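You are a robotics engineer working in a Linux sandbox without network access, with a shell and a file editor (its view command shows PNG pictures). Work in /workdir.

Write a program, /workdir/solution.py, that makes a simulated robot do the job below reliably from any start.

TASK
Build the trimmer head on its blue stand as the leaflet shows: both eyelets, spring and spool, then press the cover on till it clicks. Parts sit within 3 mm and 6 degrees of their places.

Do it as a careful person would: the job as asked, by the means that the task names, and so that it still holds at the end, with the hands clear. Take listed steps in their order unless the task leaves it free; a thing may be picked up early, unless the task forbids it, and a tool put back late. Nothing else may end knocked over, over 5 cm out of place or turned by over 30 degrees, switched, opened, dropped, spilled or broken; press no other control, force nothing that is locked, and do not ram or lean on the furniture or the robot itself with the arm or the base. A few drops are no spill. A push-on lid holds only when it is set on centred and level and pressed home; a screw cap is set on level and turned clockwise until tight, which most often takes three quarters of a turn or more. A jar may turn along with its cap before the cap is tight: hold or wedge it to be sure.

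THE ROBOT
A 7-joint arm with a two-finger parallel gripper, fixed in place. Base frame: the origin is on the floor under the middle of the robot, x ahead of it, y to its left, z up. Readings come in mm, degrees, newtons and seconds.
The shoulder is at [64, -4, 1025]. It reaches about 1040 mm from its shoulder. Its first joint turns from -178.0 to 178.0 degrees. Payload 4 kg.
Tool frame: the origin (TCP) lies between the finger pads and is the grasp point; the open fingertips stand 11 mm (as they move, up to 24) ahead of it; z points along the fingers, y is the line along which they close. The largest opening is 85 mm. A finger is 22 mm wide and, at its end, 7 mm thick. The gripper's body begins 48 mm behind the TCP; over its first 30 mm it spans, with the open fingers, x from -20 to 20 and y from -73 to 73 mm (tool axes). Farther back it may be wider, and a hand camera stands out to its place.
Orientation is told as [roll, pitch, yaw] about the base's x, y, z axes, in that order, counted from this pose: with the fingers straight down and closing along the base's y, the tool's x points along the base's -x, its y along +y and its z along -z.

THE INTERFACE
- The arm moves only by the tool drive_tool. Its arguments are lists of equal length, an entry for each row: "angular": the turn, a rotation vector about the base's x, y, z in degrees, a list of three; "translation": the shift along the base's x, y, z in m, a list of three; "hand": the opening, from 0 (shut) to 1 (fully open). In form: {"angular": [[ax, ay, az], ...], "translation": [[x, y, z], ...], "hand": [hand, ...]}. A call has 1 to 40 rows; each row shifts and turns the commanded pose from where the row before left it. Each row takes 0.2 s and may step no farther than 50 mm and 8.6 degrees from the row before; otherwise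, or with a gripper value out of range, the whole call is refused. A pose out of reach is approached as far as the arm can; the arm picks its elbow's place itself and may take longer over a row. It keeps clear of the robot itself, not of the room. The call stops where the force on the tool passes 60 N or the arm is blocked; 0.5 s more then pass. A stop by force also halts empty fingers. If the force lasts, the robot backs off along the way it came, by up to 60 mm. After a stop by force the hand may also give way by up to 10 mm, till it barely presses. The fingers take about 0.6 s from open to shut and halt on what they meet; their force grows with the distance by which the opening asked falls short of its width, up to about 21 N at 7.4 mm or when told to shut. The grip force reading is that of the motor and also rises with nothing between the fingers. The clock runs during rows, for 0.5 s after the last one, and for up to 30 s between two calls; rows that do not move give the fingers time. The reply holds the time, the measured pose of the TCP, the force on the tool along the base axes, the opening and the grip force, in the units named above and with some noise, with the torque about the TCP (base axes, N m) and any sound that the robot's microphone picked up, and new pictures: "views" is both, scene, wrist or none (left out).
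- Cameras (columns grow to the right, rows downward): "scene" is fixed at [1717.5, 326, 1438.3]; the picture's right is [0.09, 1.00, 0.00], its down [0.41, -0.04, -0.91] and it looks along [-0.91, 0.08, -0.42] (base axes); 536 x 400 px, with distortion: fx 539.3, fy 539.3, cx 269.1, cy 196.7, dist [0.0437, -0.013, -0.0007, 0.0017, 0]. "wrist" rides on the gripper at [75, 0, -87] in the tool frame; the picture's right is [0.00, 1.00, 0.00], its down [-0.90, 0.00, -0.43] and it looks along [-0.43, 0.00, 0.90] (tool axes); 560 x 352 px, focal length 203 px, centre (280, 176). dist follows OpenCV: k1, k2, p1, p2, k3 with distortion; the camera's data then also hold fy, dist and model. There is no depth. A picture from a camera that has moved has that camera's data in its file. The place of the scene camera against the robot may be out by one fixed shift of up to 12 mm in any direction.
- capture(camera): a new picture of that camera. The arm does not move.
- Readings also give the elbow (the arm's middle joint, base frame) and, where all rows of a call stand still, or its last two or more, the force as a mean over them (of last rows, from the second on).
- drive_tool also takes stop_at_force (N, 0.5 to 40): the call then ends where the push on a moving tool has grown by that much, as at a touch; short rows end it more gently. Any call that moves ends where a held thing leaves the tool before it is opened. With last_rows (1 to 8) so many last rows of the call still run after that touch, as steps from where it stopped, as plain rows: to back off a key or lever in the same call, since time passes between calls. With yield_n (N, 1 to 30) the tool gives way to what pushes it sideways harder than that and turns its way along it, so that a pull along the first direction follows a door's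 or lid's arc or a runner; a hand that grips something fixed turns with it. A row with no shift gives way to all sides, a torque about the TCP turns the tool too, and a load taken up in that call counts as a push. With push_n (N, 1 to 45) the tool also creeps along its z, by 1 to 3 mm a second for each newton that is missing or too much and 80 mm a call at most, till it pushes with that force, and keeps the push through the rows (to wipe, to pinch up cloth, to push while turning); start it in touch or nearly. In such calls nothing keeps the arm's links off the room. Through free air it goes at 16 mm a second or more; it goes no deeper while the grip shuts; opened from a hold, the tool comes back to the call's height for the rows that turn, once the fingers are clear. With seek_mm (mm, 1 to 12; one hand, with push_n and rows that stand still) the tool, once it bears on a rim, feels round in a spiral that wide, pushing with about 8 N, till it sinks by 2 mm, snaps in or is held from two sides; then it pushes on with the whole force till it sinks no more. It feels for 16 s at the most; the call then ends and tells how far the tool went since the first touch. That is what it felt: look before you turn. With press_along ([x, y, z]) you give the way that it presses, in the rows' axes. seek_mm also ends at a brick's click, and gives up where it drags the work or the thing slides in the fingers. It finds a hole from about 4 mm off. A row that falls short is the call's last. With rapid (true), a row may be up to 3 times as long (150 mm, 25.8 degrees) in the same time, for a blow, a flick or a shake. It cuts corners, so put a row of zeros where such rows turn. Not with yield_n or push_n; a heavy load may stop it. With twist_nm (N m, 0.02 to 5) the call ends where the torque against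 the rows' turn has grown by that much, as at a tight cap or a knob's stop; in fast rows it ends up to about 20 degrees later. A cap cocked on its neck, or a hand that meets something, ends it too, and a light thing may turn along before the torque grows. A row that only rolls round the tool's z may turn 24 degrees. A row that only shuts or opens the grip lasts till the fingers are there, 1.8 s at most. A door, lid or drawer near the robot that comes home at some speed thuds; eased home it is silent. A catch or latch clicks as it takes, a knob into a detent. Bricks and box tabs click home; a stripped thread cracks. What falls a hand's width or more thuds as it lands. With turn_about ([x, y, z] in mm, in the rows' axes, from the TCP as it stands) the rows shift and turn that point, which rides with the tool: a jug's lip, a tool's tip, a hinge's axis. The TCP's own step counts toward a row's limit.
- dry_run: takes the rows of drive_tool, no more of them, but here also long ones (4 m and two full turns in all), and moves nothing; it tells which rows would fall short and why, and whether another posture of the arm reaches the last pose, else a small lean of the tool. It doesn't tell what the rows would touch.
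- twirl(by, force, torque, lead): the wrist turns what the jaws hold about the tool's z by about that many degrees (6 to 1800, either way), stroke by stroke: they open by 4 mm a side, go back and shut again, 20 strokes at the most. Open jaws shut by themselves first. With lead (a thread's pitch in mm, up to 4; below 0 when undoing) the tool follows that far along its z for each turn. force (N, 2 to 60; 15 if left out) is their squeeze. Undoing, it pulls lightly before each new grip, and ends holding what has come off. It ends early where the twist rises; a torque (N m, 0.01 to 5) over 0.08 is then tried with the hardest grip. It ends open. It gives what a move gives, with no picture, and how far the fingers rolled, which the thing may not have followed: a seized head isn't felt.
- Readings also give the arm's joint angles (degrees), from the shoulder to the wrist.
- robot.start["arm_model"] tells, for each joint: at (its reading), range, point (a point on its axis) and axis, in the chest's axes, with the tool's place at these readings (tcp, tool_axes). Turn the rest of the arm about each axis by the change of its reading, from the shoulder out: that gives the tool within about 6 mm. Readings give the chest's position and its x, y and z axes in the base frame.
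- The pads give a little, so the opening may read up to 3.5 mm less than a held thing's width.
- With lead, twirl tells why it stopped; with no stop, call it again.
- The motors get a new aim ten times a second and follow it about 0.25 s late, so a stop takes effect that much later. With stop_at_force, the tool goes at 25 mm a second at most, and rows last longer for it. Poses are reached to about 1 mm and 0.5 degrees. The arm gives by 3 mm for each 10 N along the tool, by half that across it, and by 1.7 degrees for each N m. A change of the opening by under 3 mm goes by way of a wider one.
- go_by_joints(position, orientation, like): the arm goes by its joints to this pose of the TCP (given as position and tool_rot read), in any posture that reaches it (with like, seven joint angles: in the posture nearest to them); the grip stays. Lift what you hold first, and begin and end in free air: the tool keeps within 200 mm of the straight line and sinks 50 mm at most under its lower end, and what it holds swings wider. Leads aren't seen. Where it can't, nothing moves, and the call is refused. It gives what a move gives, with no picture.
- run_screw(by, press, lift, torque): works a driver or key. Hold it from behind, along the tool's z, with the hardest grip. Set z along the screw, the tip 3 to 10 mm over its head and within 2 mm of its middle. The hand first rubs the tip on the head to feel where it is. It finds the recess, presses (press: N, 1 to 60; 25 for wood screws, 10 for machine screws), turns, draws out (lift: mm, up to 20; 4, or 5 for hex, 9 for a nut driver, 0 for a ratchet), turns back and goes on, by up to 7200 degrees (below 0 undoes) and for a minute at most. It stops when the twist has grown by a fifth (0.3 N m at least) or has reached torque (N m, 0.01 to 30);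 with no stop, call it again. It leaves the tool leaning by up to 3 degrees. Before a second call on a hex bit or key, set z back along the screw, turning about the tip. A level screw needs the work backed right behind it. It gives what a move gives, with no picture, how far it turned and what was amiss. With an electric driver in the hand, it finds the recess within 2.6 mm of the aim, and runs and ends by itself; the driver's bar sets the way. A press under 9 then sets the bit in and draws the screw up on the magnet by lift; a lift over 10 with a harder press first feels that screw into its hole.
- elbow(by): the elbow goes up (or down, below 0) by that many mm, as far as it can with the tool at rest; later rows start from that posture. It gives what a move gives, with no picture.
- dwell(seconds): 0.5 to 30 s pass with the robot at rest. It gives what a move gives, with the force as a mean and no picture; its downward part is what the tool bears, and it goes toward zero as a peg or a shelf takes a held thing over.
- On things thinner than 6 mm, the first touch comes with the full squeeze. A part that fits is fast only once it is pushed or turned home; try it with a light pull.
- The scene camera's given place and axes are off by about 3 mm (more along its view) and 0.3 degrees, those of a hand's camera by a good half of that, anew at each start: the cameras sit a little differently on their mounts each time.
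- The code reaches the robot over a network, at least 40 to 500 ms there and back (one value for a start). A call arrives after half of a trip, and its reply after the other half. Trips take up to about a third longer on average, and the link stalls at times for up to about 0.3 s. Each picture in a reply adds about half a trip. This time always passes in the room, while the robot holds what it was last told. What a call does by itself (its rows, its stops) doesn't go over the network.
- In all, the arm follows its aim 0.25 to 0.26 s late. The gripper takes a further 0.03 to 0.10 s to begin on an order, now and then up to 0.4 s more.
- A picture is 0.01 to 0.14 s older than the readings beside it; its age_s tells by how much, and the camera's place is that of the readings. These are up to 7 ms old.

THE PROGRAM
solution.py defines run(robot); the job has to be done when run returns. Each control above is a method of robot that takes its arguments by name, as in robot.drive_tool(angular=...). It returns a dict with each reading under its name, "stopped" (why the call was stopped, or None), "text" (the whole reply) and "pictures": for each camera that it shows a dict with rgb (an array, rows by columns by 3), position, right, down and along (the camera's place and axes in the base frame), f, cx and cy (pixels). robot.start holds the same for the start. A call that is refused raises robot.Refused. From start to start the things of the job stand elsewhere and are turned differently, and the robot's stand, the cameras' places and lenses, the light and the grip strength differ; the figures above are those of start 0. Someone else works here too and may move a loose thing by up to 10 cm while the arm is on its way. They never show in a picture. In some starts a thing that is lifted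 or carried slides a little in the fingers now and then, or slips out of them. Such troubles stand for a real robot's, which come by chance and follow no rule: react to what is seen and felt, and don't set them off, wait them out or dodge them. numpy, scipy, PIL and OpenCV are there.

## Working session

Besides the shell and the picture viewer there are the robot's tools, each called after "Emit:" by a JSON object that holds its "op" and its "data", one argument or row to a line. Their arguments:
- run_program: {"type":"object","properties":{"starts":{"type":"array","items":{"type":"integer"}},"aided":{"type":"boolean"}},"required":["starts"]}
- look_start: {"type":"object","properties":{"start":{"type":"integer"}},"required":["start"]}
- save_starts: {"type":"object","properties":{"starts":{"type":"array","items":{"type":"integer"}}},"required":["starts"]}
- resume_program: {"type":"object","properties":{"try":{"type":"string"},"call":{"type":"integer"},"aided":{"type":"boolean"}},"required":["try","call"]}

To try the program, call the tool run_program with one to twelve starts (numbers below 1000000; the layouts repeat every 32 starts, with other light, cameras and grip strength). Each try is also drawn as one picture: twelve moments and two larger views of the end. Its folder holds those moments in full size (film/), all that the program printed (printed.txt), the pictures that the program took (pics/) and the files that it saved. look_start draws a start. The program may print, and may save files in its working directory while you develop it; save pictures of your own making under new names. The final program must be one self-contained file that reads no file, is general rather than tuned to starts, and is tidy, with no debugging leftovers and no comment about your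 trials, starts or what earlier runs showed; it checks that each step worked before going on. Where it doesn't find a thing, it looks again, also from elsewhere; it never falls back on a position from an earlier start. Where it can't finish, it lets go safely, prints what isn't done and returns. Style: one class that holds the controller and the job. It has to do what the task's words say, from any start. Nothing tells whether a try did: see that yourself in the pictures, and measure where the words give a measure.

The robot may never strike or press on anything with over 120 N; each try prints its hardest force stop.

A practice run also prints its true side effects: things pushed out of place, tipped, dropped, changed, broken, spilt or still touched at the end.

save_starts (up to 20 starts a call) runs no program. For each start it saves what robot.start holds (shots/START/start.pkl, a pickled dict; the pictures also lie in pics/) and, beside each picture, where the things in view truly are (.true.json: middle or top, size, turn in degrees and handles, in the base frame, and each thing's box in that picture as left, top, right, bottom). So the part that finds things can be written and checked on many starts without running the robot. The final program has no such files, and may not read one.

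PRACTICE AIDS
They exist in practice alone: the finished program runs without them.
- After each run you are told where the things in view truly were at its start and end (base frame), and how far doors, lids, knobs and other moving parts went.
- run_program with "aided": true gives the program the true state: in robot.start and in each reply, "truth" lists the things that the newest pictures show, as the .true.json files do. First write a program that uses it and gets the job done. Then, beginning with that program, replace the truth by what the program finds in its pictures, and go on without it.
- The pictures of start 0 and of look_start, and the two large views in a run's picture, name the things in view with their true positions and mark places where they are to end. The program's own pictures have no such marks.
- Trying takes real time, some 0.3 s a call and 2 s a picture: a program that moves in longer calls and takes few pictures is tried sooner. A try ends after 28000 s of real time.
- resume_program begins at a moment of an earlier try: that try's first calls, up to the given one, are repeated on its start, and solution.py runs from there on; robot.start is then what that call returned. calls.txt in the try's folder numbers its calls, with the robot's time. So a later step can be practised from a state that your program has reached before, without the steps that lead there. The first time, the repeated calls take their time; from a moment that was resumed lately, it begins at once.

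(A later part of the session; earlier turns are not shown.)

```bash
cd /workdir && cat src/d_vision.py src/e_models.py
```

```text
    # -------------------------------------------------------------- pictures

    def snap(self, with_load=False):
        """A wrist picture of the resting arm; what it holds is masked out unless asked for."""
        self.drive(rest=2, views="wrist")
        view = self.view_of(self.reading["pictures"]["wrist"], self.tool, self.width)
        if self.held and not with_load:
            return self.without(view, self.hull(self.held, self.tool @ self.in_hand))
        return view

    def view_of(self, picture, tool, width):
        axes = np.stack([picture["right"], picture["down"], picture["along"]], 1)
        image = cv2.GaussianBlur(picture["rgb"].astype(np.float32), (0, 0), 0.6)
        view = SimpleNamespace(
            image=image, tints=self.tints_of(image), grain=self.grain_of(image),
            camera=self.pose(picture["position"], axes=Rotation.from_matrix(axes).as_matrix()),
            focal=picture["f"], centre=np.array([picture["cx"], picture["cy"]]) - 0.5,
            clear=np.zeros(image.shape[:2], np.uint8))
        view.clear[2:300, 2:-2] = 1
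        view.tints["edge"] = np.linalg.norm(view.grain, axis=2)
        for corners in self.finger_hulls(width):
            view = self.without(view, self.apply(tool, corners))
        return view

    def without(self, view, corners):
        """The view, with the convex body that has these corners masked out."""
        hull = cv2.convexHull(np.round(self.project(view, corners)).astype(np.int32))
        clear = cv2.fillConvexPoly(view.clear.copy(), hull, 0)
        return SimpleNamespace(**{**vars(view), "clear": cv2.polylines(clear, [hull], True, 0, 2)})

    @staticmethod
    def tints_of(image):
        """How red, orange, yellow, blue, pale and shiny each pixel is, from 0 to 1."""
        red, green, blue = np.moveaxis(image, 2, 0)
        level, pale = image.max(2) + 15, image.min(2) / 255
        tints = {"red": (red - np.maximum(green, blue)) / level * 4 - 0.6,
                 "yellow": (np.minimum(red, green) - blue) / level * 4 - 0.4,
                 "blue": (blue - red) / level * 4 - 0.2,
                 "pale": pale,
                 "shiny": cv2.morphologyEx(pale, cv2.MORPH_GRADIENT, np.ones((3, 3))) * 4 - 0.15}
        tints["orange"] = np.minimum(tints["red"], tints["yellow"] * 2)
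        return {name: np.clip(tint, 0, 1) for name, tint in tints.items()}

    @staticmethod
    def grain_of(image):
        """Direction of the edges at each pixel, as a doubled-angle vector of length 0 to 1."""
        across, down = (cv2.Scharr(image, -1, *order) / 32 for order in ((1, 0), (0, 1)))
        parts = [across ** 2 - down ** 2, 2 * across * down, across ** 2 + down ** 2]
        tensor = cv2.GaussianBlur(np.stack([part.sum(2) for part in parts], 2), (0, 0), 0.6)
        return tensor[..., :2] / (tensor[..., 2:] + 60)

    def camera_of(self, view, fix=None):
        fix = self.camera_fix if fix is None else fix
        return view.camera @ self.pose(fix[:3], axes=self.turned(fix[3:]))

    def project(self, view, points, fix=None):
        camera = self.camera_of(view, fix)
        local = (np.asarray(points, float) - camera[:3, 3]) @ camera[:3, :3]
        return view.centre + view.focal * local[..., :2] / np.maximum(local[..., 2:], 1.0)

    @staticmethod
    def sample(image, pixels, mode=cv2.INTER_LINEAR):
        flat = pixels.reshape(-1, 2).astype(np.float32)
        sheet = np.pad(flat, ((0, 256 - len(flat) % 256), (0, 0))).reshape(-1, 256, 2)
        values = cv2.remap(image, sheet, None, mode).reshape(-1, *image.shape[2:])
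        return values[:len(flat)].reshape(pixels.shape[:-1] + image.shape[2:])

    def in_clear(self, view, pixels):
        return self.sample(view.clear, pixels, cv2.INTER_NEAREST) > 0

    def tint_at(self, views, tint, points):
        """Mean tint of points over the views that show them, and how many do."""
        total, count = 0.0, 0
        for view in views:
            pixels = self.project(view, points)
            seen = self.in_clear(view, pixels)
            total, count = total + seen * self.sample(view.tints[tint], pixels), count + seen
        return total / np.maximum(count, 1), count

    # -------------------------------------------------------- laying models

    def outline(self, model, pose, view):
        """A model's visible edge points, their pixels and the edges' normals there."""
        points, tangents = model(self.apply(np.linalg.inv(pose), self.camera_of(view)[:3, 3]))
        pixels = self.project(view, self.apply(pose, points))
        along = self.project(view, self.apply(pose, points + 0.1 * tangents)) - pixels
        normals = along[:, ::-1] * [-1, 1] / (np.linalg.norm(along, axis=1)[:, None] + 1e-9)
        return points, pixels, normals

    @staticmethod
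    def doubled(normals):
        return np.stack([normals ** 2 @ [1, -1], 2 * normals.prod(1)], 1)

    def search(self, model, poses, shifts, views):
        """Tries each pose at each shift. Gives the best and how well its edges' directions fit."""
        best = None, -1.0
        for pose in poses:
            total, count, most = np.zeros(len(shifts)), 0, 20
            for view in views:
                points, pixels, normals = self.outline(model, pose, view)
                most = max(most, len(points) // 2)
                if self.in_clear(view, pixels).any():
                    pixels = self.project(view, self.apply(pose, points) + shifts[:, None])
                    seen = self.in_clear(view, pixels)
                    total += ((self.sample(view.grain, pixels) * self.doubled(normals)).sum(2)
                              * seen).sum(1)
                    count = count + seen.sum(1)
            scores = total / np.maximum(count, most)
            if scores.max() > best[1]:
                best = self.pose(shifts[scores.argmax()]) @ pose, scores.max()
        return best

    def find_edges(self, view, pixels, normals, reach):
        """Offset along each normal of the clearest edge nearby, and its contrast."""
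        offsets = np.arange(-reach - 1, reach + 1.01, 0.25)
        across = pixels[:, None] + normals[:, None] * offsets[:, None]
        along = normals[:, None, ::-1] * [0.8, -0.8]
        profile = sum(self.sample(view.image, across + k * along, cv2.INTER_CUBIC)
                      for k in (-1, 0, 1)) / 3
        slope = np.linalg.norm(profile[:, 4:] - profile[:, :-4], axis=2)
        before, middle, after = slope[:, :-2], slope[:, 1:-1], slope[:, 2:]
        offsets = offsets[3:-3]
        merit = middle * ((middle >= before) & (middle > after)) \
            * np.exp(-0.5 * (offsets / reach) ** 2)
        best = np.arange(len(pixels)), merit.argmax(1)
        bend = before[best] - 2 * middle[best] + after[best] - 1e-6
        fine = 0.125 * np.clip((before[best] - after[best]) / bend, -1, 1)
        return offsets[best[1]] + fine, middle[best] * (merit[best] > 0)

    def match(self, model, pose, view, reach):
        """Pairs the visible edge points of a model with edges in a picture."""
        points, pixels, normals = self.outline(model, pose, view)
        offsets, contrast = self.find_edges(view, pixels, normals, reach)
        seen = self.in_clear(view, pixels)
        return SimpleNamespace(view=view, points=points[seen], normals=normals[seen],
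                               pixels=(pixels + normals * offsets[:, None])[seen],
                               found=contrast[seen] > 3.0)

    def fit(self, model, pose, views, freedom, reaches=(4, 3, 2, 1.5), apparent=None):
        """Moves a model's edges onto those in the pictures.

        `freedom` is how far the pose may be off along and about its own axes (0: fixed).
        Given the `apparent` pose in each view, it refines the camera's mount too.
        """
        spread = np.r_[freedom, np.array([2, 2, 2, 0.2, 0.2, 0.2]) * bool(apparent)]
        free = np.flatnonzero(spread)
        state = np.concatenate([np.zeros(6), self.camera_fix])

        def moved(state):
            return pose @ self.pose(state[:3], axes=self.turned(state[3:6]))

        def misses(state, matches):
            placed = moved(state)
            return np.concatenate([
                ((self.project(m.view, self.apply(placed, m.points), state[6:]) - m.pixels)
                 * m.normals).sum(1)[m.found] for m in matches])

        for reach in reaches:
            poses, apparent = apparent or [moved(state)] * len(views), None
            matches = [self.match(model, *pair, reach) for pair in zip(poses, views)]
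            for _ in range(4):
                miss = misses(state, matches)
                slopes = np.stack([(misses(state + 1e-3 * np.eye(12)[k], matches) - miss) / 1e-3
                                   for k in free], 1)
                weighted = slopes.T / (1 + (miss / (0.25 * reach)) ** 2)
                prior = 1.0 / spread[free] ** 2
                state[free] -= np.linalg.solve(weighted @ slopes + np.diag(prior),
                                               weighted @ miss + prior * state[free])
            self.camera_fix = state[6:].copy()
        return moved(state)

    def support(self, model, pose, views):
        """How well the edges in the pictures run along a model's, from -1 to 1."""
        scores = []
        for view in views:
            _, pixels, normals = self.outline(model, pose, view)
            along = (self.sample(view.grain, pixels) * self.doubled(normals)).sum(1)
            scores.extend(along[self.in_clear(view, pixels)])
        return sum(scores) / max(len(scores), 30)

    def recognise(self, part, poses, shifts, views):
        """Fits the part from the likeliest of these poses and shifts. None if it is not there."""
        rough = sorted((self.search(part.edges, [pose], shifts, views) for pose in poses),
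                       key=lambda guess: -guess[1])
        fits = [self.fit(part.edges, pose, views, part.freedom) for pose, _ in rough[:3]]
        scores = [self.support(part.edges, pose, views) for pose in fits]
        return fits[np.argmax(scores)] if max(scores) > (0.63 if part.small else 0.48) else None
    # -------------------------------------------------- edges of the parts

    @staticmethod
    def line(start, end, count):
        start, end = np.array(start, float), np.array(end, float)
        shares = np.arange(1, count + 1)[:, None] / (count + 1)
        return np.stack([start + shares * (end - start),
                         np.tile((end - start) / np.linalg.norm(end - start), (count, 1))])

    @staticmethod
    def arc(radius, height, count, first=0.0, last=360.0):
        angle = np.radians(first + (last - first) * (np.arange(count) + 0.5) / count)
        cos, sin, zero = np.cos(angle), np.sin(angle), np.zeros(count)
        return np.stack([np.stack([radius * cos, radius * sin, zero + height], 1),
                         np.stack([-sin, cos, zero], 1)])

    @staticmethod
    def mirrored(quarter):
        quarter = np.concatenate(quarter, 1)
        return np.concatenate([quarter * [x, y, 1] for x in (1, -1) for y in (1, -1)], 1)

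    @staticmethod
    def unhidden(edges, eye, solid, depth):
        """The edge points from which the way to the eye does not pass through the solid."""
        way = eye - edges[0]
        way /= np.linalg.norm(way, axis=1)[:, None]
        path = edges[0][:, None] + way[:, None] * np.linspace(1.0, depth, 40)[:, None]
        x, y, z = abs(path[..., 0]), abs(path[..., 1]), path[..., 2]
        return edges[:, ~solid(x, y, z, np.hypot(x, y)).any(1)]

    def housing_edges(self, eye):
        notch = self.bearing(NOTCH_ANGLE)
        long, wide, base = BASE_SIZE / [2, 2, 1] - UP * RIM_HEIGHT
        quarter = [self.line(RIM_INNER * notch, RIM_OUTER * notch, 3),
                   self.line((RIM_INNER, SLOT_HALF, 0), (RIM_OUTER, SLOT_HALF, 0), 3),
                   self.line((long, 0, base), (long, wide, base), 6),
                   self.line((0, wide, base), (long, wide, base), 7)]
        for radius in (RIM_INNER, RIM_OUTER):
            quarter += [self.arc(radius, 0, 16, 17, NOTCH_ANGLE - 2),
                        self.line((radius, SLOT_HALF, 0), (radius, POST_END, 0), 2),
                        self.arc(radius, -SLOT_DEPTH, 3, NOTCH_ANGLE + 3, 90)]

        def solid(x, y, z, radius):
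            wall = (abs(radius - SLOT_RADIUS) < 1.7) & (y > SLOT_HALF) & (x > 12.5) & (z < -0.3)
            bowl = (radius < RIM_OUTER + 2) & (abs(z + 30) < 11)
            return wall | bowl | ((radius < SHAFT_RADIUS + 2) & (z < SHAFT_TOP + 2))
        return self.unhidden(self.mirrored(quarter), eye, solid, 100.0)

    def eyelet_edges(self, eye):
        (thick, long, _), (groove, web) = EYELET_SIZE / 2, WEB_SIZE / 2
        quarter = []
        for z in (0, -EYELET_SIZE[2]):
            quarter += [self.line((thick, -0.5, z), (thick, long, z), 3 if z else 6),
                        self.line((groove, web, z), (groove, long, z), 1 if z else 2),
                        self.line((groove, long, z), (thick, long, z), 1 if z else 2),
                        self.line((-0.5, web, z), (groove, web, z), 1 if z else 2)]
        quarter.append(self.line((thick, long, 0), (thick, long, -EYELET_SIZE[2]), 3))

        def solid(x, y, z, _radius):
            body = (x < thick) & (y < long) & (z < 0) & (z > -EYELET_SIZE[2])
            return body & ((x > groove) | (y < web))
        return self.unhidden(self.mirrored(quarter), eye, solid, 20.0)

    def spring_edges(self, eye):
        edges = np.concatenate([self.arc(SPRING_RADIUS, -WIRE, 48),
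                                self.arc(SPRING_RADIUS, 1 - SPRING_HEIGHT, 18)], 1)
        return self.unhidden(edges, eye, lambda x, y, z, radius:
                             (radius < SPRING_RADIUS + 0.5) & (z < -WIRE - 0.1), 25.0)

    def spool_edges(self, eye):
        edges = np.concatenate([self.arc(KNOB_RADIUS, 0, 36),
                                self.arc(FLANGE_RADIUS, -FLANGE_DROP, 72)], 1)
        return self.unhidden(edges, eye, lambda x, y, z, radius:
                             (radius < KNOB_RADIUS + 3) & (z < -0.1), 50.0)

    def lying_spool_edges(self, eye):
        axes, top = self.turned([0, LYING_TILT, 0]), DRUM_HALF + FLANGE_DROP
        eye = eye @ axes
        edges = [self.arc(FLANGE_RADIUS, z, 48) for z in (DRUM_HALF, -DRUM_HALF)]
        edges += [self.arc(BORE_RADIUS, -DRUM_HALF, 20), self.arc(KNOB_RADIUS + 1, top, 30)]
        for side in (82, -82):
            flank = self.bearing(self.heading(eye) + side)
            edges += [self.line(flank * radius + UP * low, flank * radius + UP * high, 8)
                      for radius, low, high in ((KNOB_RADIUS + 1.5, DRUM_HALF, top),
                                                (FLANGE_RADIUS - 2, -DRUM_HALF, DRUM_HALF))]

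        def solid(_x, _y, z, radius):
            drum = (radius < FLANGE_RADIUS - 2.5) & (abs(z) < DRUM_HALF - 0.1)
            return drum | ((radius < KNOB_RADIUS + 0.5) & (z > 0) & (z < top - 0.1))
        return self.unhidden(np.concatenate(edges, 1), eye, solid, 90.0) @ axes.T

    def upturned_cover_edges(self, eye):
        quarter = [self.arc(DISC_RADIUS, 0, 16, 0, 75), self.arc(HOLE_RADIUS, 0, 12, 0, 90),
                   self.arc(HOLE_RADIUS, TAB_LENGTH - COVER_HEIGHT, 6, 0, 90)]
        inner, outer = TAB_RADIUS - 3, TAB_RADIUS + 3
        quarter += [self.line((0, y, TAB_LENGTH), (10, y, TAB_LENGTH), 3) for y in (inner, outer)]
        quarter.append(self.line((10, inner, TAB_LENGTH), (10, outer, TAB_LENGTH), 2))
        return self.unhidden(self.mirrored(quarter), eye, lambda x, y, z, radius:
                             (radius > HOLE_RADIUS + 0.1) & (z < -0.1), 40.0)

    def cover_edges(self, eye):
        edges = np.concatenate([self.arc(HOLE_RADIUS, 0, 48), self.arc(COLLAR_RADIUS, 0, 24),
                                self.arc(DISC_RADIUS, -DISC_DROP, 90)], 1)
        return self.unhidden(edges, eye, lambda x, y, z, radius:
                             (radius < COLLAR_RADIUS + 3) & (z < -0.1), 40.0)

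    def board_edges(self, _eye):
        foot, top = np.array([BOARD_HALF, 0, 0]), np.array([BOARD_HALF, BOARD_LEAN, BOARD_HEIGHT])
        corners = [foot, top, top * [-1, 1, 1], -foot]
        return np.concatenate([self.line(corners[k - 1], corners[k], 25) for k in range(4)], 1)
```

```bash
cd /workdir && cat src/f_find.py src/g_plan.py
```

```text
    # ------------------------------------------------------- finding things

    def hull(self, part, pose):
        """Points that enclose a part."""
        return self.apply(pose, np.concatenate([self.arc(*ring, 16)[0] for ring in part.rings]))

    def blobs(self, part, views, centre, half, count):
        """Points level with `centre` and round it that stand out in the part's tint and size."""
        step = max(2, round(part.radius / 10))
        points = centre + self.lattice(half, step)
        tint, seen = self.tint_at(views, part.tint, points)
        side = round(len(points) ** 0.5)
        tint, seen = (np.float32(layer).reshape(side, side) for layer in (tint, seen > 0))
        radii = np.linalg.norm(self.lattice(15, 1), axis=1).reshape(31, 31) * step

        def mean(inner, outer):
            ring = np.float32((radii >= inner) & (radii < outer))
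            ring /= ring.sum()
            return cv2.filter2D(tint, -1, ring) / np.maximum(cv2.filter2D(seen, -1, ring), 0.6)
        around = mean(part.radius + 8, part.radius + 20)
        merit = mean(0, part.radius) - around * (2 if part.tint == "shiny" else 1)
        peak = merit == cv2.dilate(merit, np.uint8(radii < 1.5 * part.radius))
        merit = (merit * peak).ravel()
        return [(points[k], merit[k]) for k in np.argsort(-merit)[:count] if merit[k] > 0.02]

    def find_bench(self, views):
        """Height of the bench, from where the views agree on the red housing."""
        blobs = [blob for drop in range(40, 330, 20)
                 for blob in self.blobs(self.housing, views, self.shoulder - UP * drop, 1000, 1)]
        found = [self.search(self.housing_edges,
                             [self.pose(point, yaw) for yaw in range(0, 180, 15)],
                             self.lattice(12, 3, (-6, 2, 10, 18, 26)), views)
                 for point, _ in sorted(blobs, key=lambda blob: -blob[1])[:3]]
        pose, score = max(found, key=lambda guess: guess[1], default=(None, 0))
        if score < 0.35:
            raise RuntimeError("the housing is not in sight")
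        return self.fit(self.housing_edges, pose, views, [5, 5, 9, 0, 0, 6])[2, 3] - RIM_HEIGHT

    def find_board(self, views):
        """The leaflet's pose: a board that is white within and not around. None if not seen."""
        white = 0.7 * np.percentile([view.tints["pale"] for view in views], 98.5)
        for view in views:
            view.tints["white"] = cv2.morphologyEx(np.float32(view.tints["pale"] > white),
                                                   cv2.MORPH_CLOSE, np.ones((25, 25)))
        spots = np.array(list(product((-1.1, -0.93, -0.3, 0.3, 0.93, 1.1),
                                      (-0.1, 0.06, 0.35, 0.65, 0.95, 1.06))))
        within = (abs(spots[:, 0]) < 1) & (abs(spots[:, 1] - 0.5) < 0.5)
        spots = spots[:, [0, 1, 1]] * [BOARD_HALF, BOARD_LEAN, BOARD_HEIGHT]

        def best(yaw, feet):
            points = spots @ self.turned(UP * -yaw) + feet[:, None]
            tint, seen = self.tint_at(views, "white", points)
            merits = (np.where(within, 2 * tint - 1, -tint) * seen).sum(1)
            return merits.max(), yaw, feet[merits.argmax()]
        feet = self.shoulder * [1, 1, 0] + self.lattice(900, 24, [self.bench])
        rough = [best(yaw, feet[(feet - self.shoulder) @ self.bearing(yaw + 90) > 250])
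                 for yaw in range(0, 360, 8)]
        fine = [best(yaw + turn, foot + self.lattice(30, 5)) for turn in range(-6, 7, 2)
                for _, yaw, foot in sorted(rough, key=lambda guess: -guess[0])[:3]]
        poses = [self.pose(foot, yaw) for _, yaw, foot in sorted(fine, key=lambda g: -g[0])[:8]]
        pose, _ = self.search(self.board_edges, poses, self.lattice(20, 2), views)
        pose = self.fit(self.board_edges, pose, views, [9, 9, 9, 0, 0, 3], (8, 5, 3, 2))
        return pose if self.support(self.board_edges, pose, views) > 0.5 else None

    def masked(self, views, large_parts=True):
        """The views without the leaflet and, if so asked, without the large parts."""
        bodies = [self.hull(part, part.pose) for part in (self.housing, self.spool, self.cover)
                  if large_parts and part.pose is not None and part is not self.held]
        if self.board is not None:
            bodies.append(self.apply(self.board, [
                (side * BOARD_HALF, y, z) for side in (1, -1)
                for y, z in ((0, 0), (BOARD_DEPTH, 0), (BOARD_LEAN, BOARD_HEIGHT))]))
        for body in bodies:
            views = [self.without(view, body) for view in views]
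        return views

    def resting(self, part, point):
        """About the pose that a part has where it stands at a point or has fallen there."""
        top = self.bench + part.height + 2
        if part is self.housing:
            top = self.bench + RIM_HEIGHT
        elif not part.small and self.housing.pose is not None \
                and self.apart(point, self.housing.pose[:3, 3]) < 50:
            top = self.bench + RIM_HEIGHT + part.seats[0][2, 3] + 13
        return self.pose(np.append(point[:2], top))

    @staticmethod
    def rises(part, most):
        """The heights to try round a guess; a part that stands flat has but one."""
        return range(-most, most + 1, 4) if part.freedom[2] > 2 else [0]

    def guesses(self, part, views, centre, half):
        """Poses round `centre` at which the views may show the part, the likeliest first."""
        views = self.masked(views, large_parts=part.small)
        level = np.append(centre[:2], self.resting(part, self.shoulder)[2, 3] - part.height / 3)
        shifts = self.lattice(6, 1.5) if part.small else self.lattice(15, 3, self.rises(part, 8))
        upright = [stance for stance in part.stances if stance[2, 2] > 0.999]
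        found = []
        for point, merit in self.blobs(part, views, level, half, 3 if part is self.housing else 16):
            poses = [self.resting(part, point) @ stance for stance in upright]
            pose, score = self.search(part.edges, poses, shifts, views)
            if part.small:
                found.append((pose, score + merit / 2 - self.apart(point, centre) / 1500))
            elif score + merit / 4 > 0.4:
                found.append((pose, score + merit / 4))
        return [pose for pose, _ in sorted(found, key=lambda guess: -guess[1])]

    def middle(self):
        """The middle of the large parts."""
        return np.mean([part.pose[:3, 3] for part in (self.housing, self.spool, self.cover)
                        if part.pose is not None], 0)

    def survey(self):
        """Looks over the bench from high up, wider each time, and places the large things."""
        self.surveys += 1
        self.straighten()
        fan = np.arange(-15.0, 86, 25) if self.surveys == 1 \
            else np.arange(-50.0, 100, 25) + 9 * (self.surveys % 3)
        if self.azimuth(self.tool[:3, 3]) > fan.mean():
            fan = fan[::-1]
        self.far_views, self.near_views = [], []
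        self.eyelet.ruled_out, self.spring.ruled_out = [], []
        for azimuth in fan:
            goal = self.leaning(self.shoulder + self.bearing(azimuth) * 480 + UP * 100,
                                azimuth - 180, 25)
            if self.bench is None:
                self.drive(self.overhead(self.aim, goal[2, 3]))
                self.drive(self.station(goal))
            else:
                self.travel(goal)
            self.far_views.append(self.snap())
        if self.bench is None:
            self.bench = self.find_bench(self.far_views)
        if self.board is None:
            self.board = self.find_board(self.far_views)
        for part in (self.cover, self.spool, self.housing):
            self.place(part, self.far_views, self.shoulder, 1000)
        if self.housing.pose is None:
            raise RuntimeError("the housing is not in sight")

    def place(self, part, views, centre, half):
        """Takes the best guess as a large part's pose, unless the views bear out the known one."""
        if part.mounted or part is self.housing and self.is_on_housing(self.cover):
            return
        guesses = self.guesses(part, views, centre, half)
        if guesses and (part.pose is None or self.support(part.edges, part.pose, views) < 0.5):
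            self.keep(part, guesses[0], [])

    def look_round(self, centre, outs, asides, height):
        """Pictures from a grid of places over a point, outward from the shoulder and sideways."""
        azimuth, views = self.azimuth(centre), []
        for row, aside in enumerate(asides):
            for out in outs[::-1 if row % 2 else 1]:
                spot = np.append(centre[:2], self.bench) \
                    + self.bearing(azimuth) * out + self.bearing(azimuth + 90) * aside
                way = self.azimuth(spot)
                spot -= self.bearing(way) * max(0, self.apart(spot, self.shoulder) - 840)
                views += self.look(spot, spot + UP * height, way - 180, 12)
        return views

    def locate(self, part, guess, views, half):
        """The part's pose in close views, up to `half` from a guess. None if it is not there."""
        upright = self.pose(guess[:3, 3], self.heading(guess[:3, 0]))
        shifts = self.lattice(half, 1 if part.small else 2, self.rises(part, 16))
        return self.recognise(part, [upright @ stance for stance in part.stances], shifts,
                              self.sight(part, views, guess))

    def inspect(self, part, guess):
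        """Looks closely where the part is thought to be, and keeps its pose if it is there."""
        centre = guess[:3, 3]
        out = self.bearing(self.azimuth(centre))
        views = self.look(centre, centre + UP * 135 + out * (0 if part.small else 25))
        if views and not part.small:
            views += self.look(centre, centre + UP * 135 + self.tool[:3, 0] * 75)
        pose = self.locate(part, guess, views, 9 if part.small else 16) if views else None
        if pose is not None:
            self.keep(part, pose, views)
        return pose is not None

    def sight(self, part, views, pose=None):
        """The views without the large things that stand higher than this part."""
        top = (part.pose if pose is None else pose)[2, 3]
        for other in (self.housing, self.spool, self.cover):
            if other is not part and other is not self.held and other.pose is not None \
                    and other.pose[2, 3] > top + 9:
                views = [self.without(view, self.hull(other, other.pose)) for view in views]
        return views

    def keep(self, part, pose, views):
        """Notes a pose. The housing's slots, which look alike, are told apart by their side."""
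        if part is self.housing:
            pose = pose @ self.pose(yaw=0 if pose[:3, 0] @ self.slot_side > 0 else 180)
            self.slot_side = pose[:3, 0]
            if self.spool.mounted:
                self.spool.pose = pose @ self.spool.seats[0]
        part.pose, part.views = pose, views

    def inspect_guesses(self, part, views, centre, half, count):
        fresh = [pose for pose in self.guesses(part, views, centre, half)
                 if all(self.apart(pose[:3, 3], place) > 12 for place in part.ruled_out)]
        for pose in fresh[:count]:
            if part.small:
                part.ruled_out.append(pose[:3, 3])
            if self.apart(pose[:3, 3], self.shoulder) < 930 and self.inspect(part, pose):
                return True
        return False

    def find(self, part):
        """Looks for a part where it last was, then round there, then over the whole bench."""
        if part.pose is not None:
            if self.inspect(part, part.pose):
                return
            last, part.ruled_out, self.near_views = part.pose[:3, 3], [], []
            views = self.look_round(last, (-60, 60), (-50, 50), 230 + part.height)
            if views and self.inspect_guesses(part, views, last, 200, 4):
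                return
        if part.small:
            part.pose, offset = None, 40 * (self.surveys % 3 - 1)
            self.near_views = self.near_views or self.look_round(
                self.middle(), np.array([-190, -65, 65, 190]) + offset,
                (130 + offset, offset - 130), 240)
            if self.inspect_guesses(part, self.near_views, self.middle(), 450, 9):
                return
        elif self.inspect_guesses(part, self.far_views, self.shoulder, 1000, 3):
            return
        raise RuntimeError(f"the {part.name} is not in sight")

    def calibrate(self):
        """Refines the camera's mount and the bench's height from views of the housing."""
        housing = self.housing
        self.find(housing)
        centre, views = housing.pose[:3, 3], list(housing.views)
        for turn, lean, back in ((135, 0, 35), (135, 24, 75), (45, 0, 35),
                                 (-45, 0, 35), (-135, 0, 35), (-135, 24, 75)):
            yaw = self.azimuth(centre) - 180 + turn
            views += self.look(centre, centre + UP * 140 - self.bearing(yaw) * back, yaw, lean)
        shifts = self.lattice(14, 2, self.rises(housing, 8))
        seen = [(self.recognise(housing, [housing.pose], shifts, [view]), view) for view in views]
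        seen = [(pose, view) for pose, view in seen if pose is not None]
        if len(seen) >= 6:
            poses, views = zip(*seen)
            pose = self.fit(housing.edges, housing.pose, views, [5, 5, 9, 0, 0, 3],
                            (6, 3, 2, 1.5), poses)
            if min(self.support(housing.edges, pose, [view]) for view in views) > 0.55:
                housing.pose, housing.freedom[2], self.bench = pose, 0, pose[2, 3] - RIM_HEIGHT
                return
        self.camera_fix = np.zeros(6)
        raise RuntimeError("the views of the housing do not agree")

    def tab_turn(self, pose, views):
        """How far the cover's tabs are turned from the y of its pose, and how plain they are."""
        total, count = np.zeros(720), np.zeros(720)
        for view, drop in product(views, (25, 27, 29)):
            points = self.arc(TAB_RADIUS, -drop, 720, 89.75, 449.75)[0]
            way = self.apply(np.linalg.inv(pose), self.camera_of(view)[:3, 3]) - points
            facing = (way[:, :2] * points[:, :2]).sum(1) / TAB_RADIUS > 0.3 * way[:, 2]
            yellow, seen = self.tint_at([view], "yellow", self.apply(pose, points))
            total, count = total + yellow * seen * facing, count + seen * facing
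        total, count = total.reshape(2, 360).sum(0), count.reshape(2, 360).sum(0)
        angles = np.arange(360) / 2
        off = abs(self.wrapped(angles[:, None] - angles, 180))

        def mean(window):
            return window @ total / np.maximum(window @ count, 30)
        merits = mean(off <= TAB_HALF) - mean((off > TAB_HALF) & (off < 2 * TAB_HALF))
        return self.wrapped(angles[merits.argmax()], 180), merits.max()

    def find_tabs(self):
        """Turns the cover's pose so that its tabs lie on its y, from views under its edge."""
        cover = self.cover
        centre = cover.pose[:3, 3]

        def look_from(angle):
            side = self.bearing(angle)
            return self.sight(cover, self.look(self.apply(cover.pose, -UP * 27) + side * TAB_RADIUS,
                                               centre + side * 150 + UP * 115))
        near = self.azimuth(centre) + 180
        views = [view for angle in (-60, 0, 60) for view in look_from(near + angle)]
        turn, _ = self.tab_turn(cover.pose, views)
        views += look_from(near + self.wrapped(self.heading(cover.pose[:3, 1]) + turn - near, 180))
        pose = self.fit(cover.edges, cover.pose, cover.views + views, cover.freedom)
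        turn, merit = self.tab_turn(pose, views)
        if merit < 0.25:
            raise RuntimeError("the cover's tabs are not in sight")
        cover.pose = pose @ self.pose(yaw=turn)

    # ---------------------------------------------------- room for the hand

    @staticmethod
    def tip_reach(width):
        """How far the fingertips stand ahead of the TCP at this opening."""
        return -32.0 + np.sqrt(57.1 ** 2 - (min(width, FULL_OPENING) / 2 - 4.9) ** 2)

    @classmethod
    def finger_hulls(cls, width):
        """Convex pieces of both fingers and the palm, as corner points in the tool frame."""
        tip, face = cls.tip_reach(width), width / 2
        pad = [(11, face, tip), (11, face + 7.5, tip), (11, face, tip - 38),
               (11, face + 14, tip - 38)]
        knuckle = [(14, face, tip - 36), (14, face + 15, tip - 36), (14, face + 33, tip - 48),
                   (14, face, tip - 60)]
        link = [(14, face + 33, tip - 48), (20, face + 2, tip - 44), (14, 65 + face / 8, -66),
                (20, 5, -66)]
        palm = [(20, 0, -47), (20, 30, -47), (37, 0, -68), (37, 30, -68)]
        return [np.array([(x * front, y * side, z) for x, y, z in piece for front in (1, -1)])
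                for piece in (pad, knuckle, link, palm) for side in (1, -1)]

    def hand_points(self, width):
        """Points all over the fingers, the palm, the camera and the wrist."""
        if width not in self.hand_shapes:
            camera = np.array(list(product((55, 95), (-50, 50), (-120, -75))))
            wrist = np.concatenate([self.arc(45, z, 6)[0] for z in (-80, -200)])
            shares = np.linspace(0, 1, 6)[:, None, None, None]
            points = [(hull[:, None] * shares + hull * (1 - shares)).reshape(-1, 3)
                      for hull in self.finger_hulls(width) + [camera, wrist]]
            self.hand_shapes[width] = np.unique(np.concatenate(points).round(1), axis=0)
        return self.hand_shapes[width]

    def clearance(self, points, ignore=None):
        """Least distance of these points from the leaflet and the large parts."""
        gaps, z = [100.0], points[:, 2]
        for part in (self.housing, self.spool, self.cover):
            if part.pose is None or part is ignore or part is self.held:
                continue
            radius, above = self.apart(points, part.pose[:3, 3]), z - part.pose[2, 3]
            rings = part.rings
            if part is self.housing:
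                gaps.append(np.maximum(abs(radius - SLOT_RADIUS) - 2, above).min())
                rings = [(SHAFT_RADIUS, SHAFT_TOP), (RIM_OUTER, -HOUSING_DEPTH)]
            doubt = 0 if part is self.housing or part.views else 5
            gaps += [np.maximum(radius - size, above - top).min() - doubt for size, top in rings]
        if self.board is not None:
            x, y, z = self.apply(np.linalg.inv(self.board), points).T
            before = (z * BOARD_LEAN - y * BOARD_HEIGHT) / np.hypot(BOARD_LEAN, BOARD_HEIGHT)
            for half, behind in ((BOARD_HALF, -before - 8), (PROP_HALF, y - BOARD_DEPTH)):
                gaps.append(np.max([abs(x) - half, before, behind, z - BOARD_HEIGHT], 0).min())
        return min(gaps)

    def room(self, tool):
        """Clearance of the hand and its load, also from low things on the bench."""
        points = self.hand_points(round(self.width))
        if self.held:
            points = np.concatenate([points, self.hull(self.held, self.in_hand)])
        points = self.apply(tool, points)
        return min(self.clearance(points), points[:, 2].min() - self.bench - CLUTTER_HEIGHT)

    def forearm(self, tool, spare=0):
        """Direction of the forearm in the tool frame, elbow up. None if out of reach."""
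        wrist = self.apply(tool, -UP * HAND_LENGTH) - self.shoulder
        span = np.linalg.norm(wrist)
        if not 280 < span < WRIST_REACH - spare:
            return None
        slope = np.arcsin(wrist[2] / span) \
            - np.arccos((FOREARM ** 2 + span ** 2 - UPPER_ARM ** 2) / (2 * FOREARM * span))
        way = self.bearing(self.heading(wrist)) * np.cos(slope) + UP * np.sin(slope)
        return way @ tool[:3, :3]

    def reachable(self, tool, spare=0):
        """Whether the arm can hold the tool so, with that many mm and degrees to spare."""
        forearm = self.forearm(tool, spare)
        return forearm is not None and 12 + spare < self.tilt(forearm) < 111 - spare \
            and abs(self.heading(forearm)) < 155 - spare

    def overhead(self, station, height):
        """The station raised to a height, and drawn in as far as the arm's reach demands."""
        station = np.r_[station[:2], max(station[2], height), station[3:]]
        for _ in range(40):
            forearm = self.forearm(self.tool_at(station))
            if forearm is not None and self.tilt(forearm) < 112:
                break
            station[:3] -= self.bearing(self.azimuth(station[:3])) * 6
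        return station

    def travel(self, goal):
        """Goes up, across and down to a tool pose, and feels its way where it comes low."""
        self.sync_aim()
        end = self.station(goal)
        wanted = min(22, self.room(self.tool) - 2, self.room(goal) - 2)
        level = min(max(self.aim[2], end[2]), self.bench + 230)
        best = None, -np.inf
        for height in level + np.array([0, 20, 45, 75, 110, 150, 200]):
            route = [self.aim, self.overhead(self.aim, height), self.overhead(end, height),
                     self.overhead(end, min(height, self.bench + 135)), end]
            room = min(self.room(pose) for leg in zip(route, route[1:])
                       for pose in self.between(*leg, 10))
            if room > best[1] + 1:
                best = route, room
            if room >= wanted:
                break
        for station in best[0][1:]:
            guard = {"stop_at_force": 8} if best[1] < 5 or station is end else {}
            if abs(station - self.aim).max() > 0.01 and not self.drive(station, **guard):
                raise RuntimeError("the arm was stopped on its way")

    def look(self, target, eye, yaw=None, lean=0):
        """A picture of `target` from as near to `eye` as the hand can go; a list of one or none."""
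        liking = 200 if yaw is None else 15
        yaw = self.aim[3] if yaw is None else yaw
        options = []
        inward = -self.bearing(self.azimuth(eye))
        for (rise, draw), turn, slant in product(
                ((0, 0), (20, 0), (45, 0), (80, 0), (130, 0), (0, 40), (0, 80), (40, 80), (0, 130)),
                range(-160, 200, 20), (0, 12, 24, 36)):
            tool = self.leaning(eye + UP * rise + inward * draw, yaw + turn, slant)
            x, y, z = (target - tool[:3, 3]) @ tool[:3, :3]
            tool[:3, 3] -= tool[:3, :3] @ CAMERA_IN_TOOL
            back, aside = np.degrees([np.arctan2(-x, z), np.arctan2(y, np.hypot(x, z))])
            if -12 < back < 30 and abs(aside) < 42:
                options.append((((back - 10) / 14) ** 2 + (aside / 28) ** 2 + (rise + draw) / 15
                                + abs(slant - lean) / 20 + abs(turn) / liking, tool))
        for _, tool in sorted(options, key=lambda option: option[0]):
            if self.reachable(tool) and self.room(tool) > 12:
                self.travel(tool)
                return [self.snap()]
        return []
```

```bash
cd /workdir && cat src/h_handle.py src/i_job.py src/run.py
```

```text
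    # -------------------------------------------------------- handling parts

    def grip_of(self, part, turn, slant, depth):
        """A way to hold a part: the tool in its frame, slanted about the line of closing."""
        width = part.width
        if part is self.eyelet:
            width = abs(self.bearing(turn + 90)) @ EYELET_SIZE
        axes = self.turned(UP * turn) @ HAND_DOWN @ self.turned([0, slant, 0])
        tip = -UP * (depth - PAD_HALF * abs(axes[2, 0]) * 0.85)
        return SimpleNamespace(
            tool=self.pose(tip - axes[:, 2] * self.tip_reach(width), axes=axes),
            width=width, depth=depth, opening=round(width + (15 if part.small else 22)),
            mounts=part is not self.eyelet or (abs(slant) < 20 and turn % 180 == 90))

    def clutter(self, part, tool, opening):
        """How much edge the part's picture shows where the fingertips will come down and close."""
        spots = [(x, side * (opening / 2 + y), self.tip_reach(opening))
                 for x in range(-12, 13, 2) for y in np.arange(-3.5, 9, 1.5) for side in (1, -1)]
        pixels = self.project(part.views[0], self.apply(tool, spots))
        return self.sample(part.views[0].tints["edge"], pixels).mean()

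    def plan_grip(self, part, seat=None):
        """The best way to take the part where it stands, fit for its seat if there is one."""
        best = None, np.inf
        turns = COLLAR_FLATS if part is self.cover else range(0, 360, 15)
        depths = {part.grip, min(part.grip, max(6, part.pose[2, 3] - self.bench - TRAY_HEIGHT))}
        for turn, slant, depth in product(turns, (0, 8, 16, 24, 32, 40, -10, -20), depths):
            grip = self.grip_of(part, turn, slant, depth)
            tool = part.pose @ grip.tool
            if not (self.reachable(tool) and self.reachable(self.raised(tool, LIFT))):
                continue
            points = self.apply(tool, self.hand_points(grip.opening))
            room = min(self.clearance(points + UP * rise, ignore=part) for rise in (0, LIFT))
            if room < 3 or points[:, 2].min() < self.bench + 3:
                continue
            cost = abs(slant) / 10 + max(0, 15 - room) / 4 \
                + abs(self.heading(self.forearm(tool))) / 200
            cost += 30 * sum(self.apart(tool[:3, 3], other[:3, 3]) < 25
                             and abs(tool[:3, 1] @ other[:3, 1]) > 0.9 for other in self.blocked)
            if part is self.shaft:
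                cost += abs(self.wrapped(turn, 180)) / 8
            elif part.small:
                cost += (part.grip - depth) / 4 \
                    + self.clutter(part, tool, grip.opening) * (4 if depth == min(depths) else 12)
            if seat is not None and grip.mounts and cost < best[1]:
                seating = self.plan_seat(part, seat, np.linalg.inv(grip.tool), SPARE)[1]
                grip.mounts = seating < 15
                cost += seating if grip.mounts else 0
            if not grip.mounts:
                cost += 15 + abs(self.wrapped(turn, 90)) / 20 * (part is self.eyelet)
            if cost < best[1]:
                best = grip, cost
        if best[0] is None:
            raise RuntimeError(f"the hand cannot get at the {part.name}")
        return best[0]

    def seat_room(self, part, tool, spare):
        """Room for the hand that brings a part down to this pose; very little if out of reach."""
        if not all(self.reachable(self.raised(tool, rise), spare)
                   for rise in (0, part.entry + HOVER)):
            return -20.0
        points = self.apply(tool, self.hand_points(round(part.width + 12)))
        ignore = None if part is self.spring else self.housing
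        return min(self.clearance(points + UP * rise, ignore) for rise in (0, 30, 60))

    def plan_seat(self, part, seat, in_hand, spare=0):
        """The seat, turned the way that suits the hand best, and the cost of that way."""
        best = None, np.inf
        for turn in part.turns:
            turned = seat @ self.pose(yaw=turn)
            tool = self.housing.pose @ turned @ np.linalg.inv(in_hand)
            room = self.seat_room(part, tool, spare)
            if room > spare - 7:
                cost = max(0, 25 - room) ** 2 / 100 + abs(self.heading(self.forearm(tool))) / 200
                best = min(best, (turned, cost), key=lambda way: way[1])
        return best

    def grasp(self, part, grip):
        """Comes down on a part from just above and shuts the fingers on it."""
        goal = part.pose @ grip.tool
        self.settle(self.raised(goal, grip.depth + 5), 0.8)
        self.lower(grip.depth + 5, 5, step=3)
        short = self.tool[2, 3] - goal[2, 3]
        if short > 0.4 * grip.depth:
            self.blocked.append(goal)
            self.shift(UP * (LIFT - short))
            raise RuntimeError(f"the fingers met something beside the {part.name}")
        self.settle(self.raised(goal, short + 0.5 if self.reading["stopped"] else 0))
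        self.set_opening(0)
        if not grip.width - 4.5 < self.width < grip.width + 3 and grip.mounts \
                or self.width < 0.6 * part.width:
            self.set_opening(grip.opening)
            self.shift(UP * LIFT)
            raise RuntimeError(f"the fingers did not close on the {part.name}")

    def take(self, part, grip):
        """Takes a last look from just above, grips the part and lifts it."""
        self.set_opening(grip.opening)
        self.travel(self.raised(part.pose @ grip.tool, LIFT))
        last = self.sight(part, [self.snap()])
        if self.search(part.edges, [part.pose], self.lattice(1, 1, range(-5, 6)), last)[1] < 0.4:
            raise RuntimeError(f"the {part.name} is no longer where it was")
        if part is not self.spring:
            part.pose = self.fit(part.edges, part.pose, part.views + last, part.freedom)
        self.grasp(part, grip)
        self.held, self.picked_at = part, self.tool
        self.in_hand = np.linalg.inv(self.tool) @ part.pose
        self.in_hand[1, 3] = 0
        self.shift(UP * LIFT, step=15)

    def release(self):
        """Lets go where the part stands and draws the fingers up from it."""
        part, self.held = self.held, None
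        part.pose, self.housing.views = self.tool @ self.in_hand, []
        self.set_opening(self.width + (10 if part.small else 16))
        self.drive(self.overhead(self.aim, self.aim[2] + part.grip + 12), step=15)

    def put_down(self):
        """Lowers the held part till it stands on something, and lets go."""
        self.lower(self.aim[2] - self.bench, 3, step=2)
        self.release()

    def set_down(self, goal):
        """Stands the held part down with the tool at about this pose."""
        if self.apart(self.aim[:3], self.housing.pose[:3, 3]) < 70:
            self.drive(self.overhead(self.aim, self.housing.pose[2, 3] + 95), step=15)
        self.travel(self.raised(goal, LIFT))
        self.put_down()

    def free_spot(self, near):
        """A flat, empty place on the tray, well within reach and confirmed by a close look."""
        views = self.look_round(self.middle(), (-90, 40), (70, -70), 240)
        for part in (self.spool, self.cover):
            self.place(part, views, self.middle(), 400)
        points = np.append(self.middle()[:2], self.bench + 4) + self.lattice(300, 3)
        side = round(len(points) ** 0.5)

        def flat_radius(views):
            views = self.masked(views)
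            flat = (self.tint_at(views, "blue", points)[0] > 0.25) \
                & (self.tint_at(views, "edge", points)[0] < 0.3) \
                & (self.apart(points, self.housing.pose[:3, 3]) > 100)
            flat = np.uint8(flat).reshape(side, side)
            return 3 * cv2.distanceTransform(flat, cv2.DIST_L2, 3).ravel()
        merits = np.minimum(flat_radius(views), 35) - self.apart(points, near) / 100
        for part in (self.housing, self.spool, self.cover):
            if part.pose is not None:
                gaps = self.apart(points, part.pose[:3, 3]) - part.radius
                merits -= np.maximum(0, 65 - gaps) / 3
        merits[self.apart(points, self.shoulder) > 685] = -np.inf
        for _ in range(5):
            best = merits.argmax()
            spot = points[best]
            if flat_radius(self.look(spot, spot + UP * 170))[best] > 20:
                return spot
            merits[self.apart(points, spot) < 30] = -np.inf
        raise RuntimeError("there is no free place on the tray")

    def move_aside(self, part, grip):
        """Stands a part that cannot be held rightly where it is on a free place."""
        spot = self.free_spot(part.pose[:3, 3]) + UP * part.height
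        self.take(part, grip)
        goals = [self.pose(spot, yaw) @ np.linalg.inv(self.in_hand) for yaw in range(0, 360, 15)]
        goals = [goal for goal in goals
                 if self.reachable(goal) and self.reachable(self.raised(goal, LIFT))]
        if not goals:
            raise RuntimeError("the free place is out of reach")
        self.set_down(max(goals, key=lambda goal: min(
            25, self.clearance(self.apply(goal, self.hand_points(grip.opening))))
            - abs(self.heading(self.forearm(goal))) / 30))
        part.pose = self.pose(part.pose[:3, 3], self.heading(part.pose[:3, 0]))

    def drum_holds(self):
        """Tool poses across the flanges of a lying spool, each with its misfit in degrees."""
        holds = []
        for around, misfit, flip in product(range(-60, 61, 15), (0, 10, 20), (0, 180)):
            tip = self.pose(axes=self.turned([0, LYING_TILT, 0]) @ self.turned(UP * around)) \
                @ self.pose((misfit / 3 - KNOB_RADIUS - 5, 0, 0),
                            axes=self.turned([0, -90 - misfit, 0]))
            holds.append((tip @ self.pose(axes=self.turned(UP * (flip + 90)) @ HAND_DOWN)
                          @ self.pose(-UP * self.tip_reach(2 * DRUM_HALF)), misfit))
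        return holds

    def disc_holds(self):
        """Tool poses on an upturned cover, one finger in its hole and one on a tab, no misfit."""
        holds, middle = [], (DISC_RADIUS + HOLE_RADIUS) / 2
        for side, turn, slant in product((1, -1), (0, 180), (-55, -45, -35, 35, 45, 55)):
            axes = self.turned(UP * turn) @ HAND_DOWN @ self.turned([0, slant, 0])
            corner = axes @ [PAD_HALF * np.sign(slant), 0, self.tip_reach(33)]
            holds.append((self.pose((0, side * middle, -9) - corner, axes=axes), 0))
        return holds

    def least_room(self, housing):
        """The least room that the hand would have at the seats, were the housing at this pose."""
        jobs = [(self.spool, self.spool.seats[0], product(range(0, 360, 45), [0]))]
        if not self.eyelet.mounted:
            jobs += [(self.eyelet, seat, product((90, 270), (0, 8, 16, -10)))
                     for seat in self.eyelet.seats]

        def room(part, seat, way):
            tool = housing @ seat @ self.grip_of(part, *way, part.grip).tool
            return self.seat_room(part, tool, SPARE + 2)
        return min(max(room(part, seat, way) for way in ways) for part, seat, ways in jobs)

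    def plan_slide(self):
        """The shift of the stand, over bare bench, that gives the hand the most room."""
        pose = self.housing.pose
        views = self.masked(self.look_round(pose[:3, 3], (-70, 70), (-70, 70), 280))
        points = self.apply(pose, self.lattice(150, 3, [-RIM_HEIGHT]))
        edge, seen = self.tint_at(views, "edge", points)

        def under(shift, margin):
            local = self.apply(np.linalg.inv(pose), points - shift)
            return (abs(local[:, :2]) < BASE_SIZE[:2] / 2 + margin).all(1)
        taken = ((edge > 0.3) | (seen == 0)) & ~under(0, 10)

        def merit(shift):
            in_the_way = (taken & (under(shift, 6) | under(shift / 2, 6))).sum()
            room = self.least_room(self.pose(shift) @ pose)
            return min(room, 16) - in_the_way / 3 - np.linalg.norm(shift) / 15
        shifts = [self.bearing(way) * far for way in range(0, 360, 20) for far in (20, 31, 42)]
        return max([np.zeros(3)] + [shift for shift in shifts
                                    if np.linalg.norm(self.slid + shift) < 43], key=merit)

    def make_room(self):
        """Pushes the stand a little by its shaft, where the hand would not fit or reach."""
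        if self.least_room(self.housing.pose) > 8 or self.is_on_housing(self.spool):
            return
        shift = self.plan_slide()
        if not shift.any():
            return
        self.find(self.housing)
        top = self.apply(self.housing.pose, UP * SHAFT_TOP)
        self.shaft.pose = self.pose(top, self.heading(shift) - 90)
        grip = self.plan_grip(self.shaft)
        self.set_opening(grip.opening)
        self.travel(self.raised(self.shaft.pose @ grip.tool, LIFT))
        self.housing.views = []
        self.grasp(self.shaft, grip)
        give = self.bearing(self.heading(shift)) * PUSH_GIVE
        if self.shift(shift + give, step=3, stop_at_force=32):
            self.shift(-give, step=3)
        self.set_opening(grip.opening)
        self.drive(self.overhead(self.aim, self.aim[2] + LIFT), step=15)
        self.housing.pose = self.pose(shift) @ self.housing.pose
        self.find(self.housing)
        self.slid += (self.housing.pose[:3, 3] - top) * [1, 1, 0]

    def check_grip(self, part):
        """Takes a picture and measures how a large part sits in the fingers, as it may slide."""
        view = self.snap(with_load=True)
        if not part.small:
            pads = UP * self.tip_reach(self.width)
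            poses = [self.tool @ self.swung(pads, [0, swing, 0]) @ self.in_hand
                     for swing in range(-16, 17, 4)]
            pose = self.recognise(part, poses, self.lattice(6, 1.5, range(-12, 5, 2)), [view])
            if pose is not None:
                self.in_hand = np.linalg.inv(self.tool) @ pose
        return self.without(view, self.hull(part, self.tool @ self.in_hand))

    def check_housing(self, view):
        """Sees that the housing is where it was. Where the load hides it, touch has to tell."""
        housing = self.housing
        view, = self.sight(housing, [view])
        shown = self.in_clear(view, self.outline(housing.edges, housing.pose, view)[1]).sum()
        if shown >= 24 and self.support(housing.edges, housing.pose, [view]) < 0.35:
            housing.views = []
            raise RuntimeError("the housing is not where it was")

    def insert(self, part, seat):
        """Carries the held part over its seat and lowers it in, trying anew where it sticks."""
        def goal(rise, nudge=np.eye(4)):
            return self.raised(self.housing.pose @ seat @ nudge, rise) @ np.linalg.inv(self.in_hand)

        def gap():
            return (self.tool @ self.in_hand - self.housing.pose @ seat)[2, 3]

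        seat, _ = self.plan_seat(part, seat, self.in_hand)
        if seat is None:
            raise RuntimeError("the housing is out of the hand's reach")
        self.travel(goal(part.entry + HOVER))
        self.check_housing(self.check_grip(part))
        rise = part.entry + (3 if part.small else 6)
        for nudge in part.nudges:
            self.settle(goal(rise, nudge), 0.3 if part is self.eyelet else 0.6)
            if self.lower(gap() + 10, 4, step=1.5 if part is self.eyelet else 2.5):
                break
            if 1 < gap() < part.caught:
                self.lower(gap() + 9, 10, step=2)
            if gap() >= part.slack and not part.small:
                self.check_grip(part)
            if gap() < part.slack or self.latched:
                return
            rise = min(part.entry + 9, gap()) + (3 if part.small else 6)
            self.shift(UP * (rise - gap()), step=5)
        self.housing.views = []
        raise RuntimeError(f"the {part.name} does not go in")

    # --------------------------------------------------------------- the job

    def is_seated(self, part, seat):
        """Whether pictures of the housing, newer than the last handling, show the part there."""
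        if not self.housing.views:
            self.find(self.housing)
        target, views = self.housing.pose @ seat, self.housing.views
        pose = self.fit(part.edges, target, views, [1.5, 1.5, 3, 3, 3, 3 * (part is self.eyelet)])
        off = np.linalg.inv(target) @ pose
        return self.support(part.edges, pose, views) > 0.48 \
            and np.linalg.norm(off[:3, 3]) < 3.5 and self.tilt(off[:3, 2]) < 5

    def is_on_housing(self, part):
        """Whether a large part was last known to lie on the housing, and so hides it."""
        return not part.small and part.pose is not None and self.housing.pose is not None \
            and self.apart(part.pose[:3, 3], self.housing.pose[:3, 3]) < 50

    def fetch(self, part, seat):
        """Finds the part and takes it so that it can be mounted."""
        for _ in range(4):
            self.find(part)
            if part is self.cover:
                self.find_tabs()
            grip = self.plan_grip(part, seat)
            if grip.mounts:
                self.take(part, grip)
                return
            self.move_aside(part, grip)
        raise RuntimeError(f"the {part.name} cannot be held rightly")

    def mount(self, part):
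        """Fills each seat of this kind of part, and sees that it is filled."""
        for seat in part.seats:
            if not self.is_seated(part, seat):
                self.make_room()
                self.fetch(part, seat)
                self.insert(part, seat)
                self.release()
                if not self.is_seated(part, seat):
                    raise RuntimeError(f"the {part.name} is not on its seat")
            if part.small and self.is_on_seat(part, seat):
                part.pose = None
        if not all(self.is_seated(part, seat) for seat in part.seats):
            raise RuntimeError(f"one {part.name} has left its seat")
        part.mounted = True
        if part is self.spool:
            part.pose = self.housing.pose @ part.seats[0]

    def is_on_seat(self, part, seat):
        """Whether the part's last known place is this seat."""
        return part.pose is not None \
            and self.apart(part.pose[:3, 3], (self.housing.pose @ seat)[:3, 3]) < 10

    def close_head(self):
        """Sets the cover on, presses it till it has clicked, and tries it with a light pull."""
        cover = self.cover
        if not self.latched:
            if not self.housing.views and not self.is_on_housing(cover):
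                self.find(self.housing)
            self.fetch(cover, cover.seats[0])
            self.insert(cover, cover.seats[0])
            for force in (12, 20, 30, 40):
                self.lower(force + 6, force, step=2)
                if self.latched:
                    self.shift(UP * 7, step=1, stop_at_force=2.5)
                if self.latched:
                    break
            self.release()
        if not self.latched:
            raise RuntimeError("the cover does not click home")
        self.find(cover)
        height = cover.pose[2, 3] - self.housing.pose[2, 3]
        if height > COVER_SEAT + 3 or height < COVER_SEAT - 6 or self.tilt(cover.pose[:3, 2]) > 4:
            self.latched = False
            raise RuntimeError("the cover is not level on its seat")

    def let_go(self):
        """Puts what is held back where it came from or, failing that, down where the hand is."""
        for way in (lambda: self.set_down(self.picked_at), self.put_down):
            try:
                if self.held:
                    way()
            except (RuntimeError, self.robot.Refused) as setback:
                print(f"While putting the part down, {setback}.")

    def attempt(self, step, *details):
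        """Does a step; after a setback, looks over the bench and begins it anew."""
        for setbacks in range(8):
            try:
                if setbacks or not self.surveys:
                    self.survey()
                step(*details)
                return True
            except (RuntimeError, ValueError, self.robot.Refused) as setback:
                print(f"Setback: {setback}.")
                self.let_go()
        return False

    def build(self):
        steps = [("measuring the housing", self.calibrate),
                 ("eyelets", self.mount, self.eyelet),
                 ("spring", self.mount, self.spring),
                 ("spool", self.mount, self.spool),
                 ("cover", self.close_head)]
        while steps and self.attempt(*steps[0][1:]):
            print(f"Done: {steps.pop(0)[0]}.")
        if steps:
            print(f"Not done: {', '.join(step[0] for step in steps)}.")
        self.drive(self.overhead(self.aim, self.aim[2] + 60))


def run(robot):
    TrimmerBuilder(robot).build()
```

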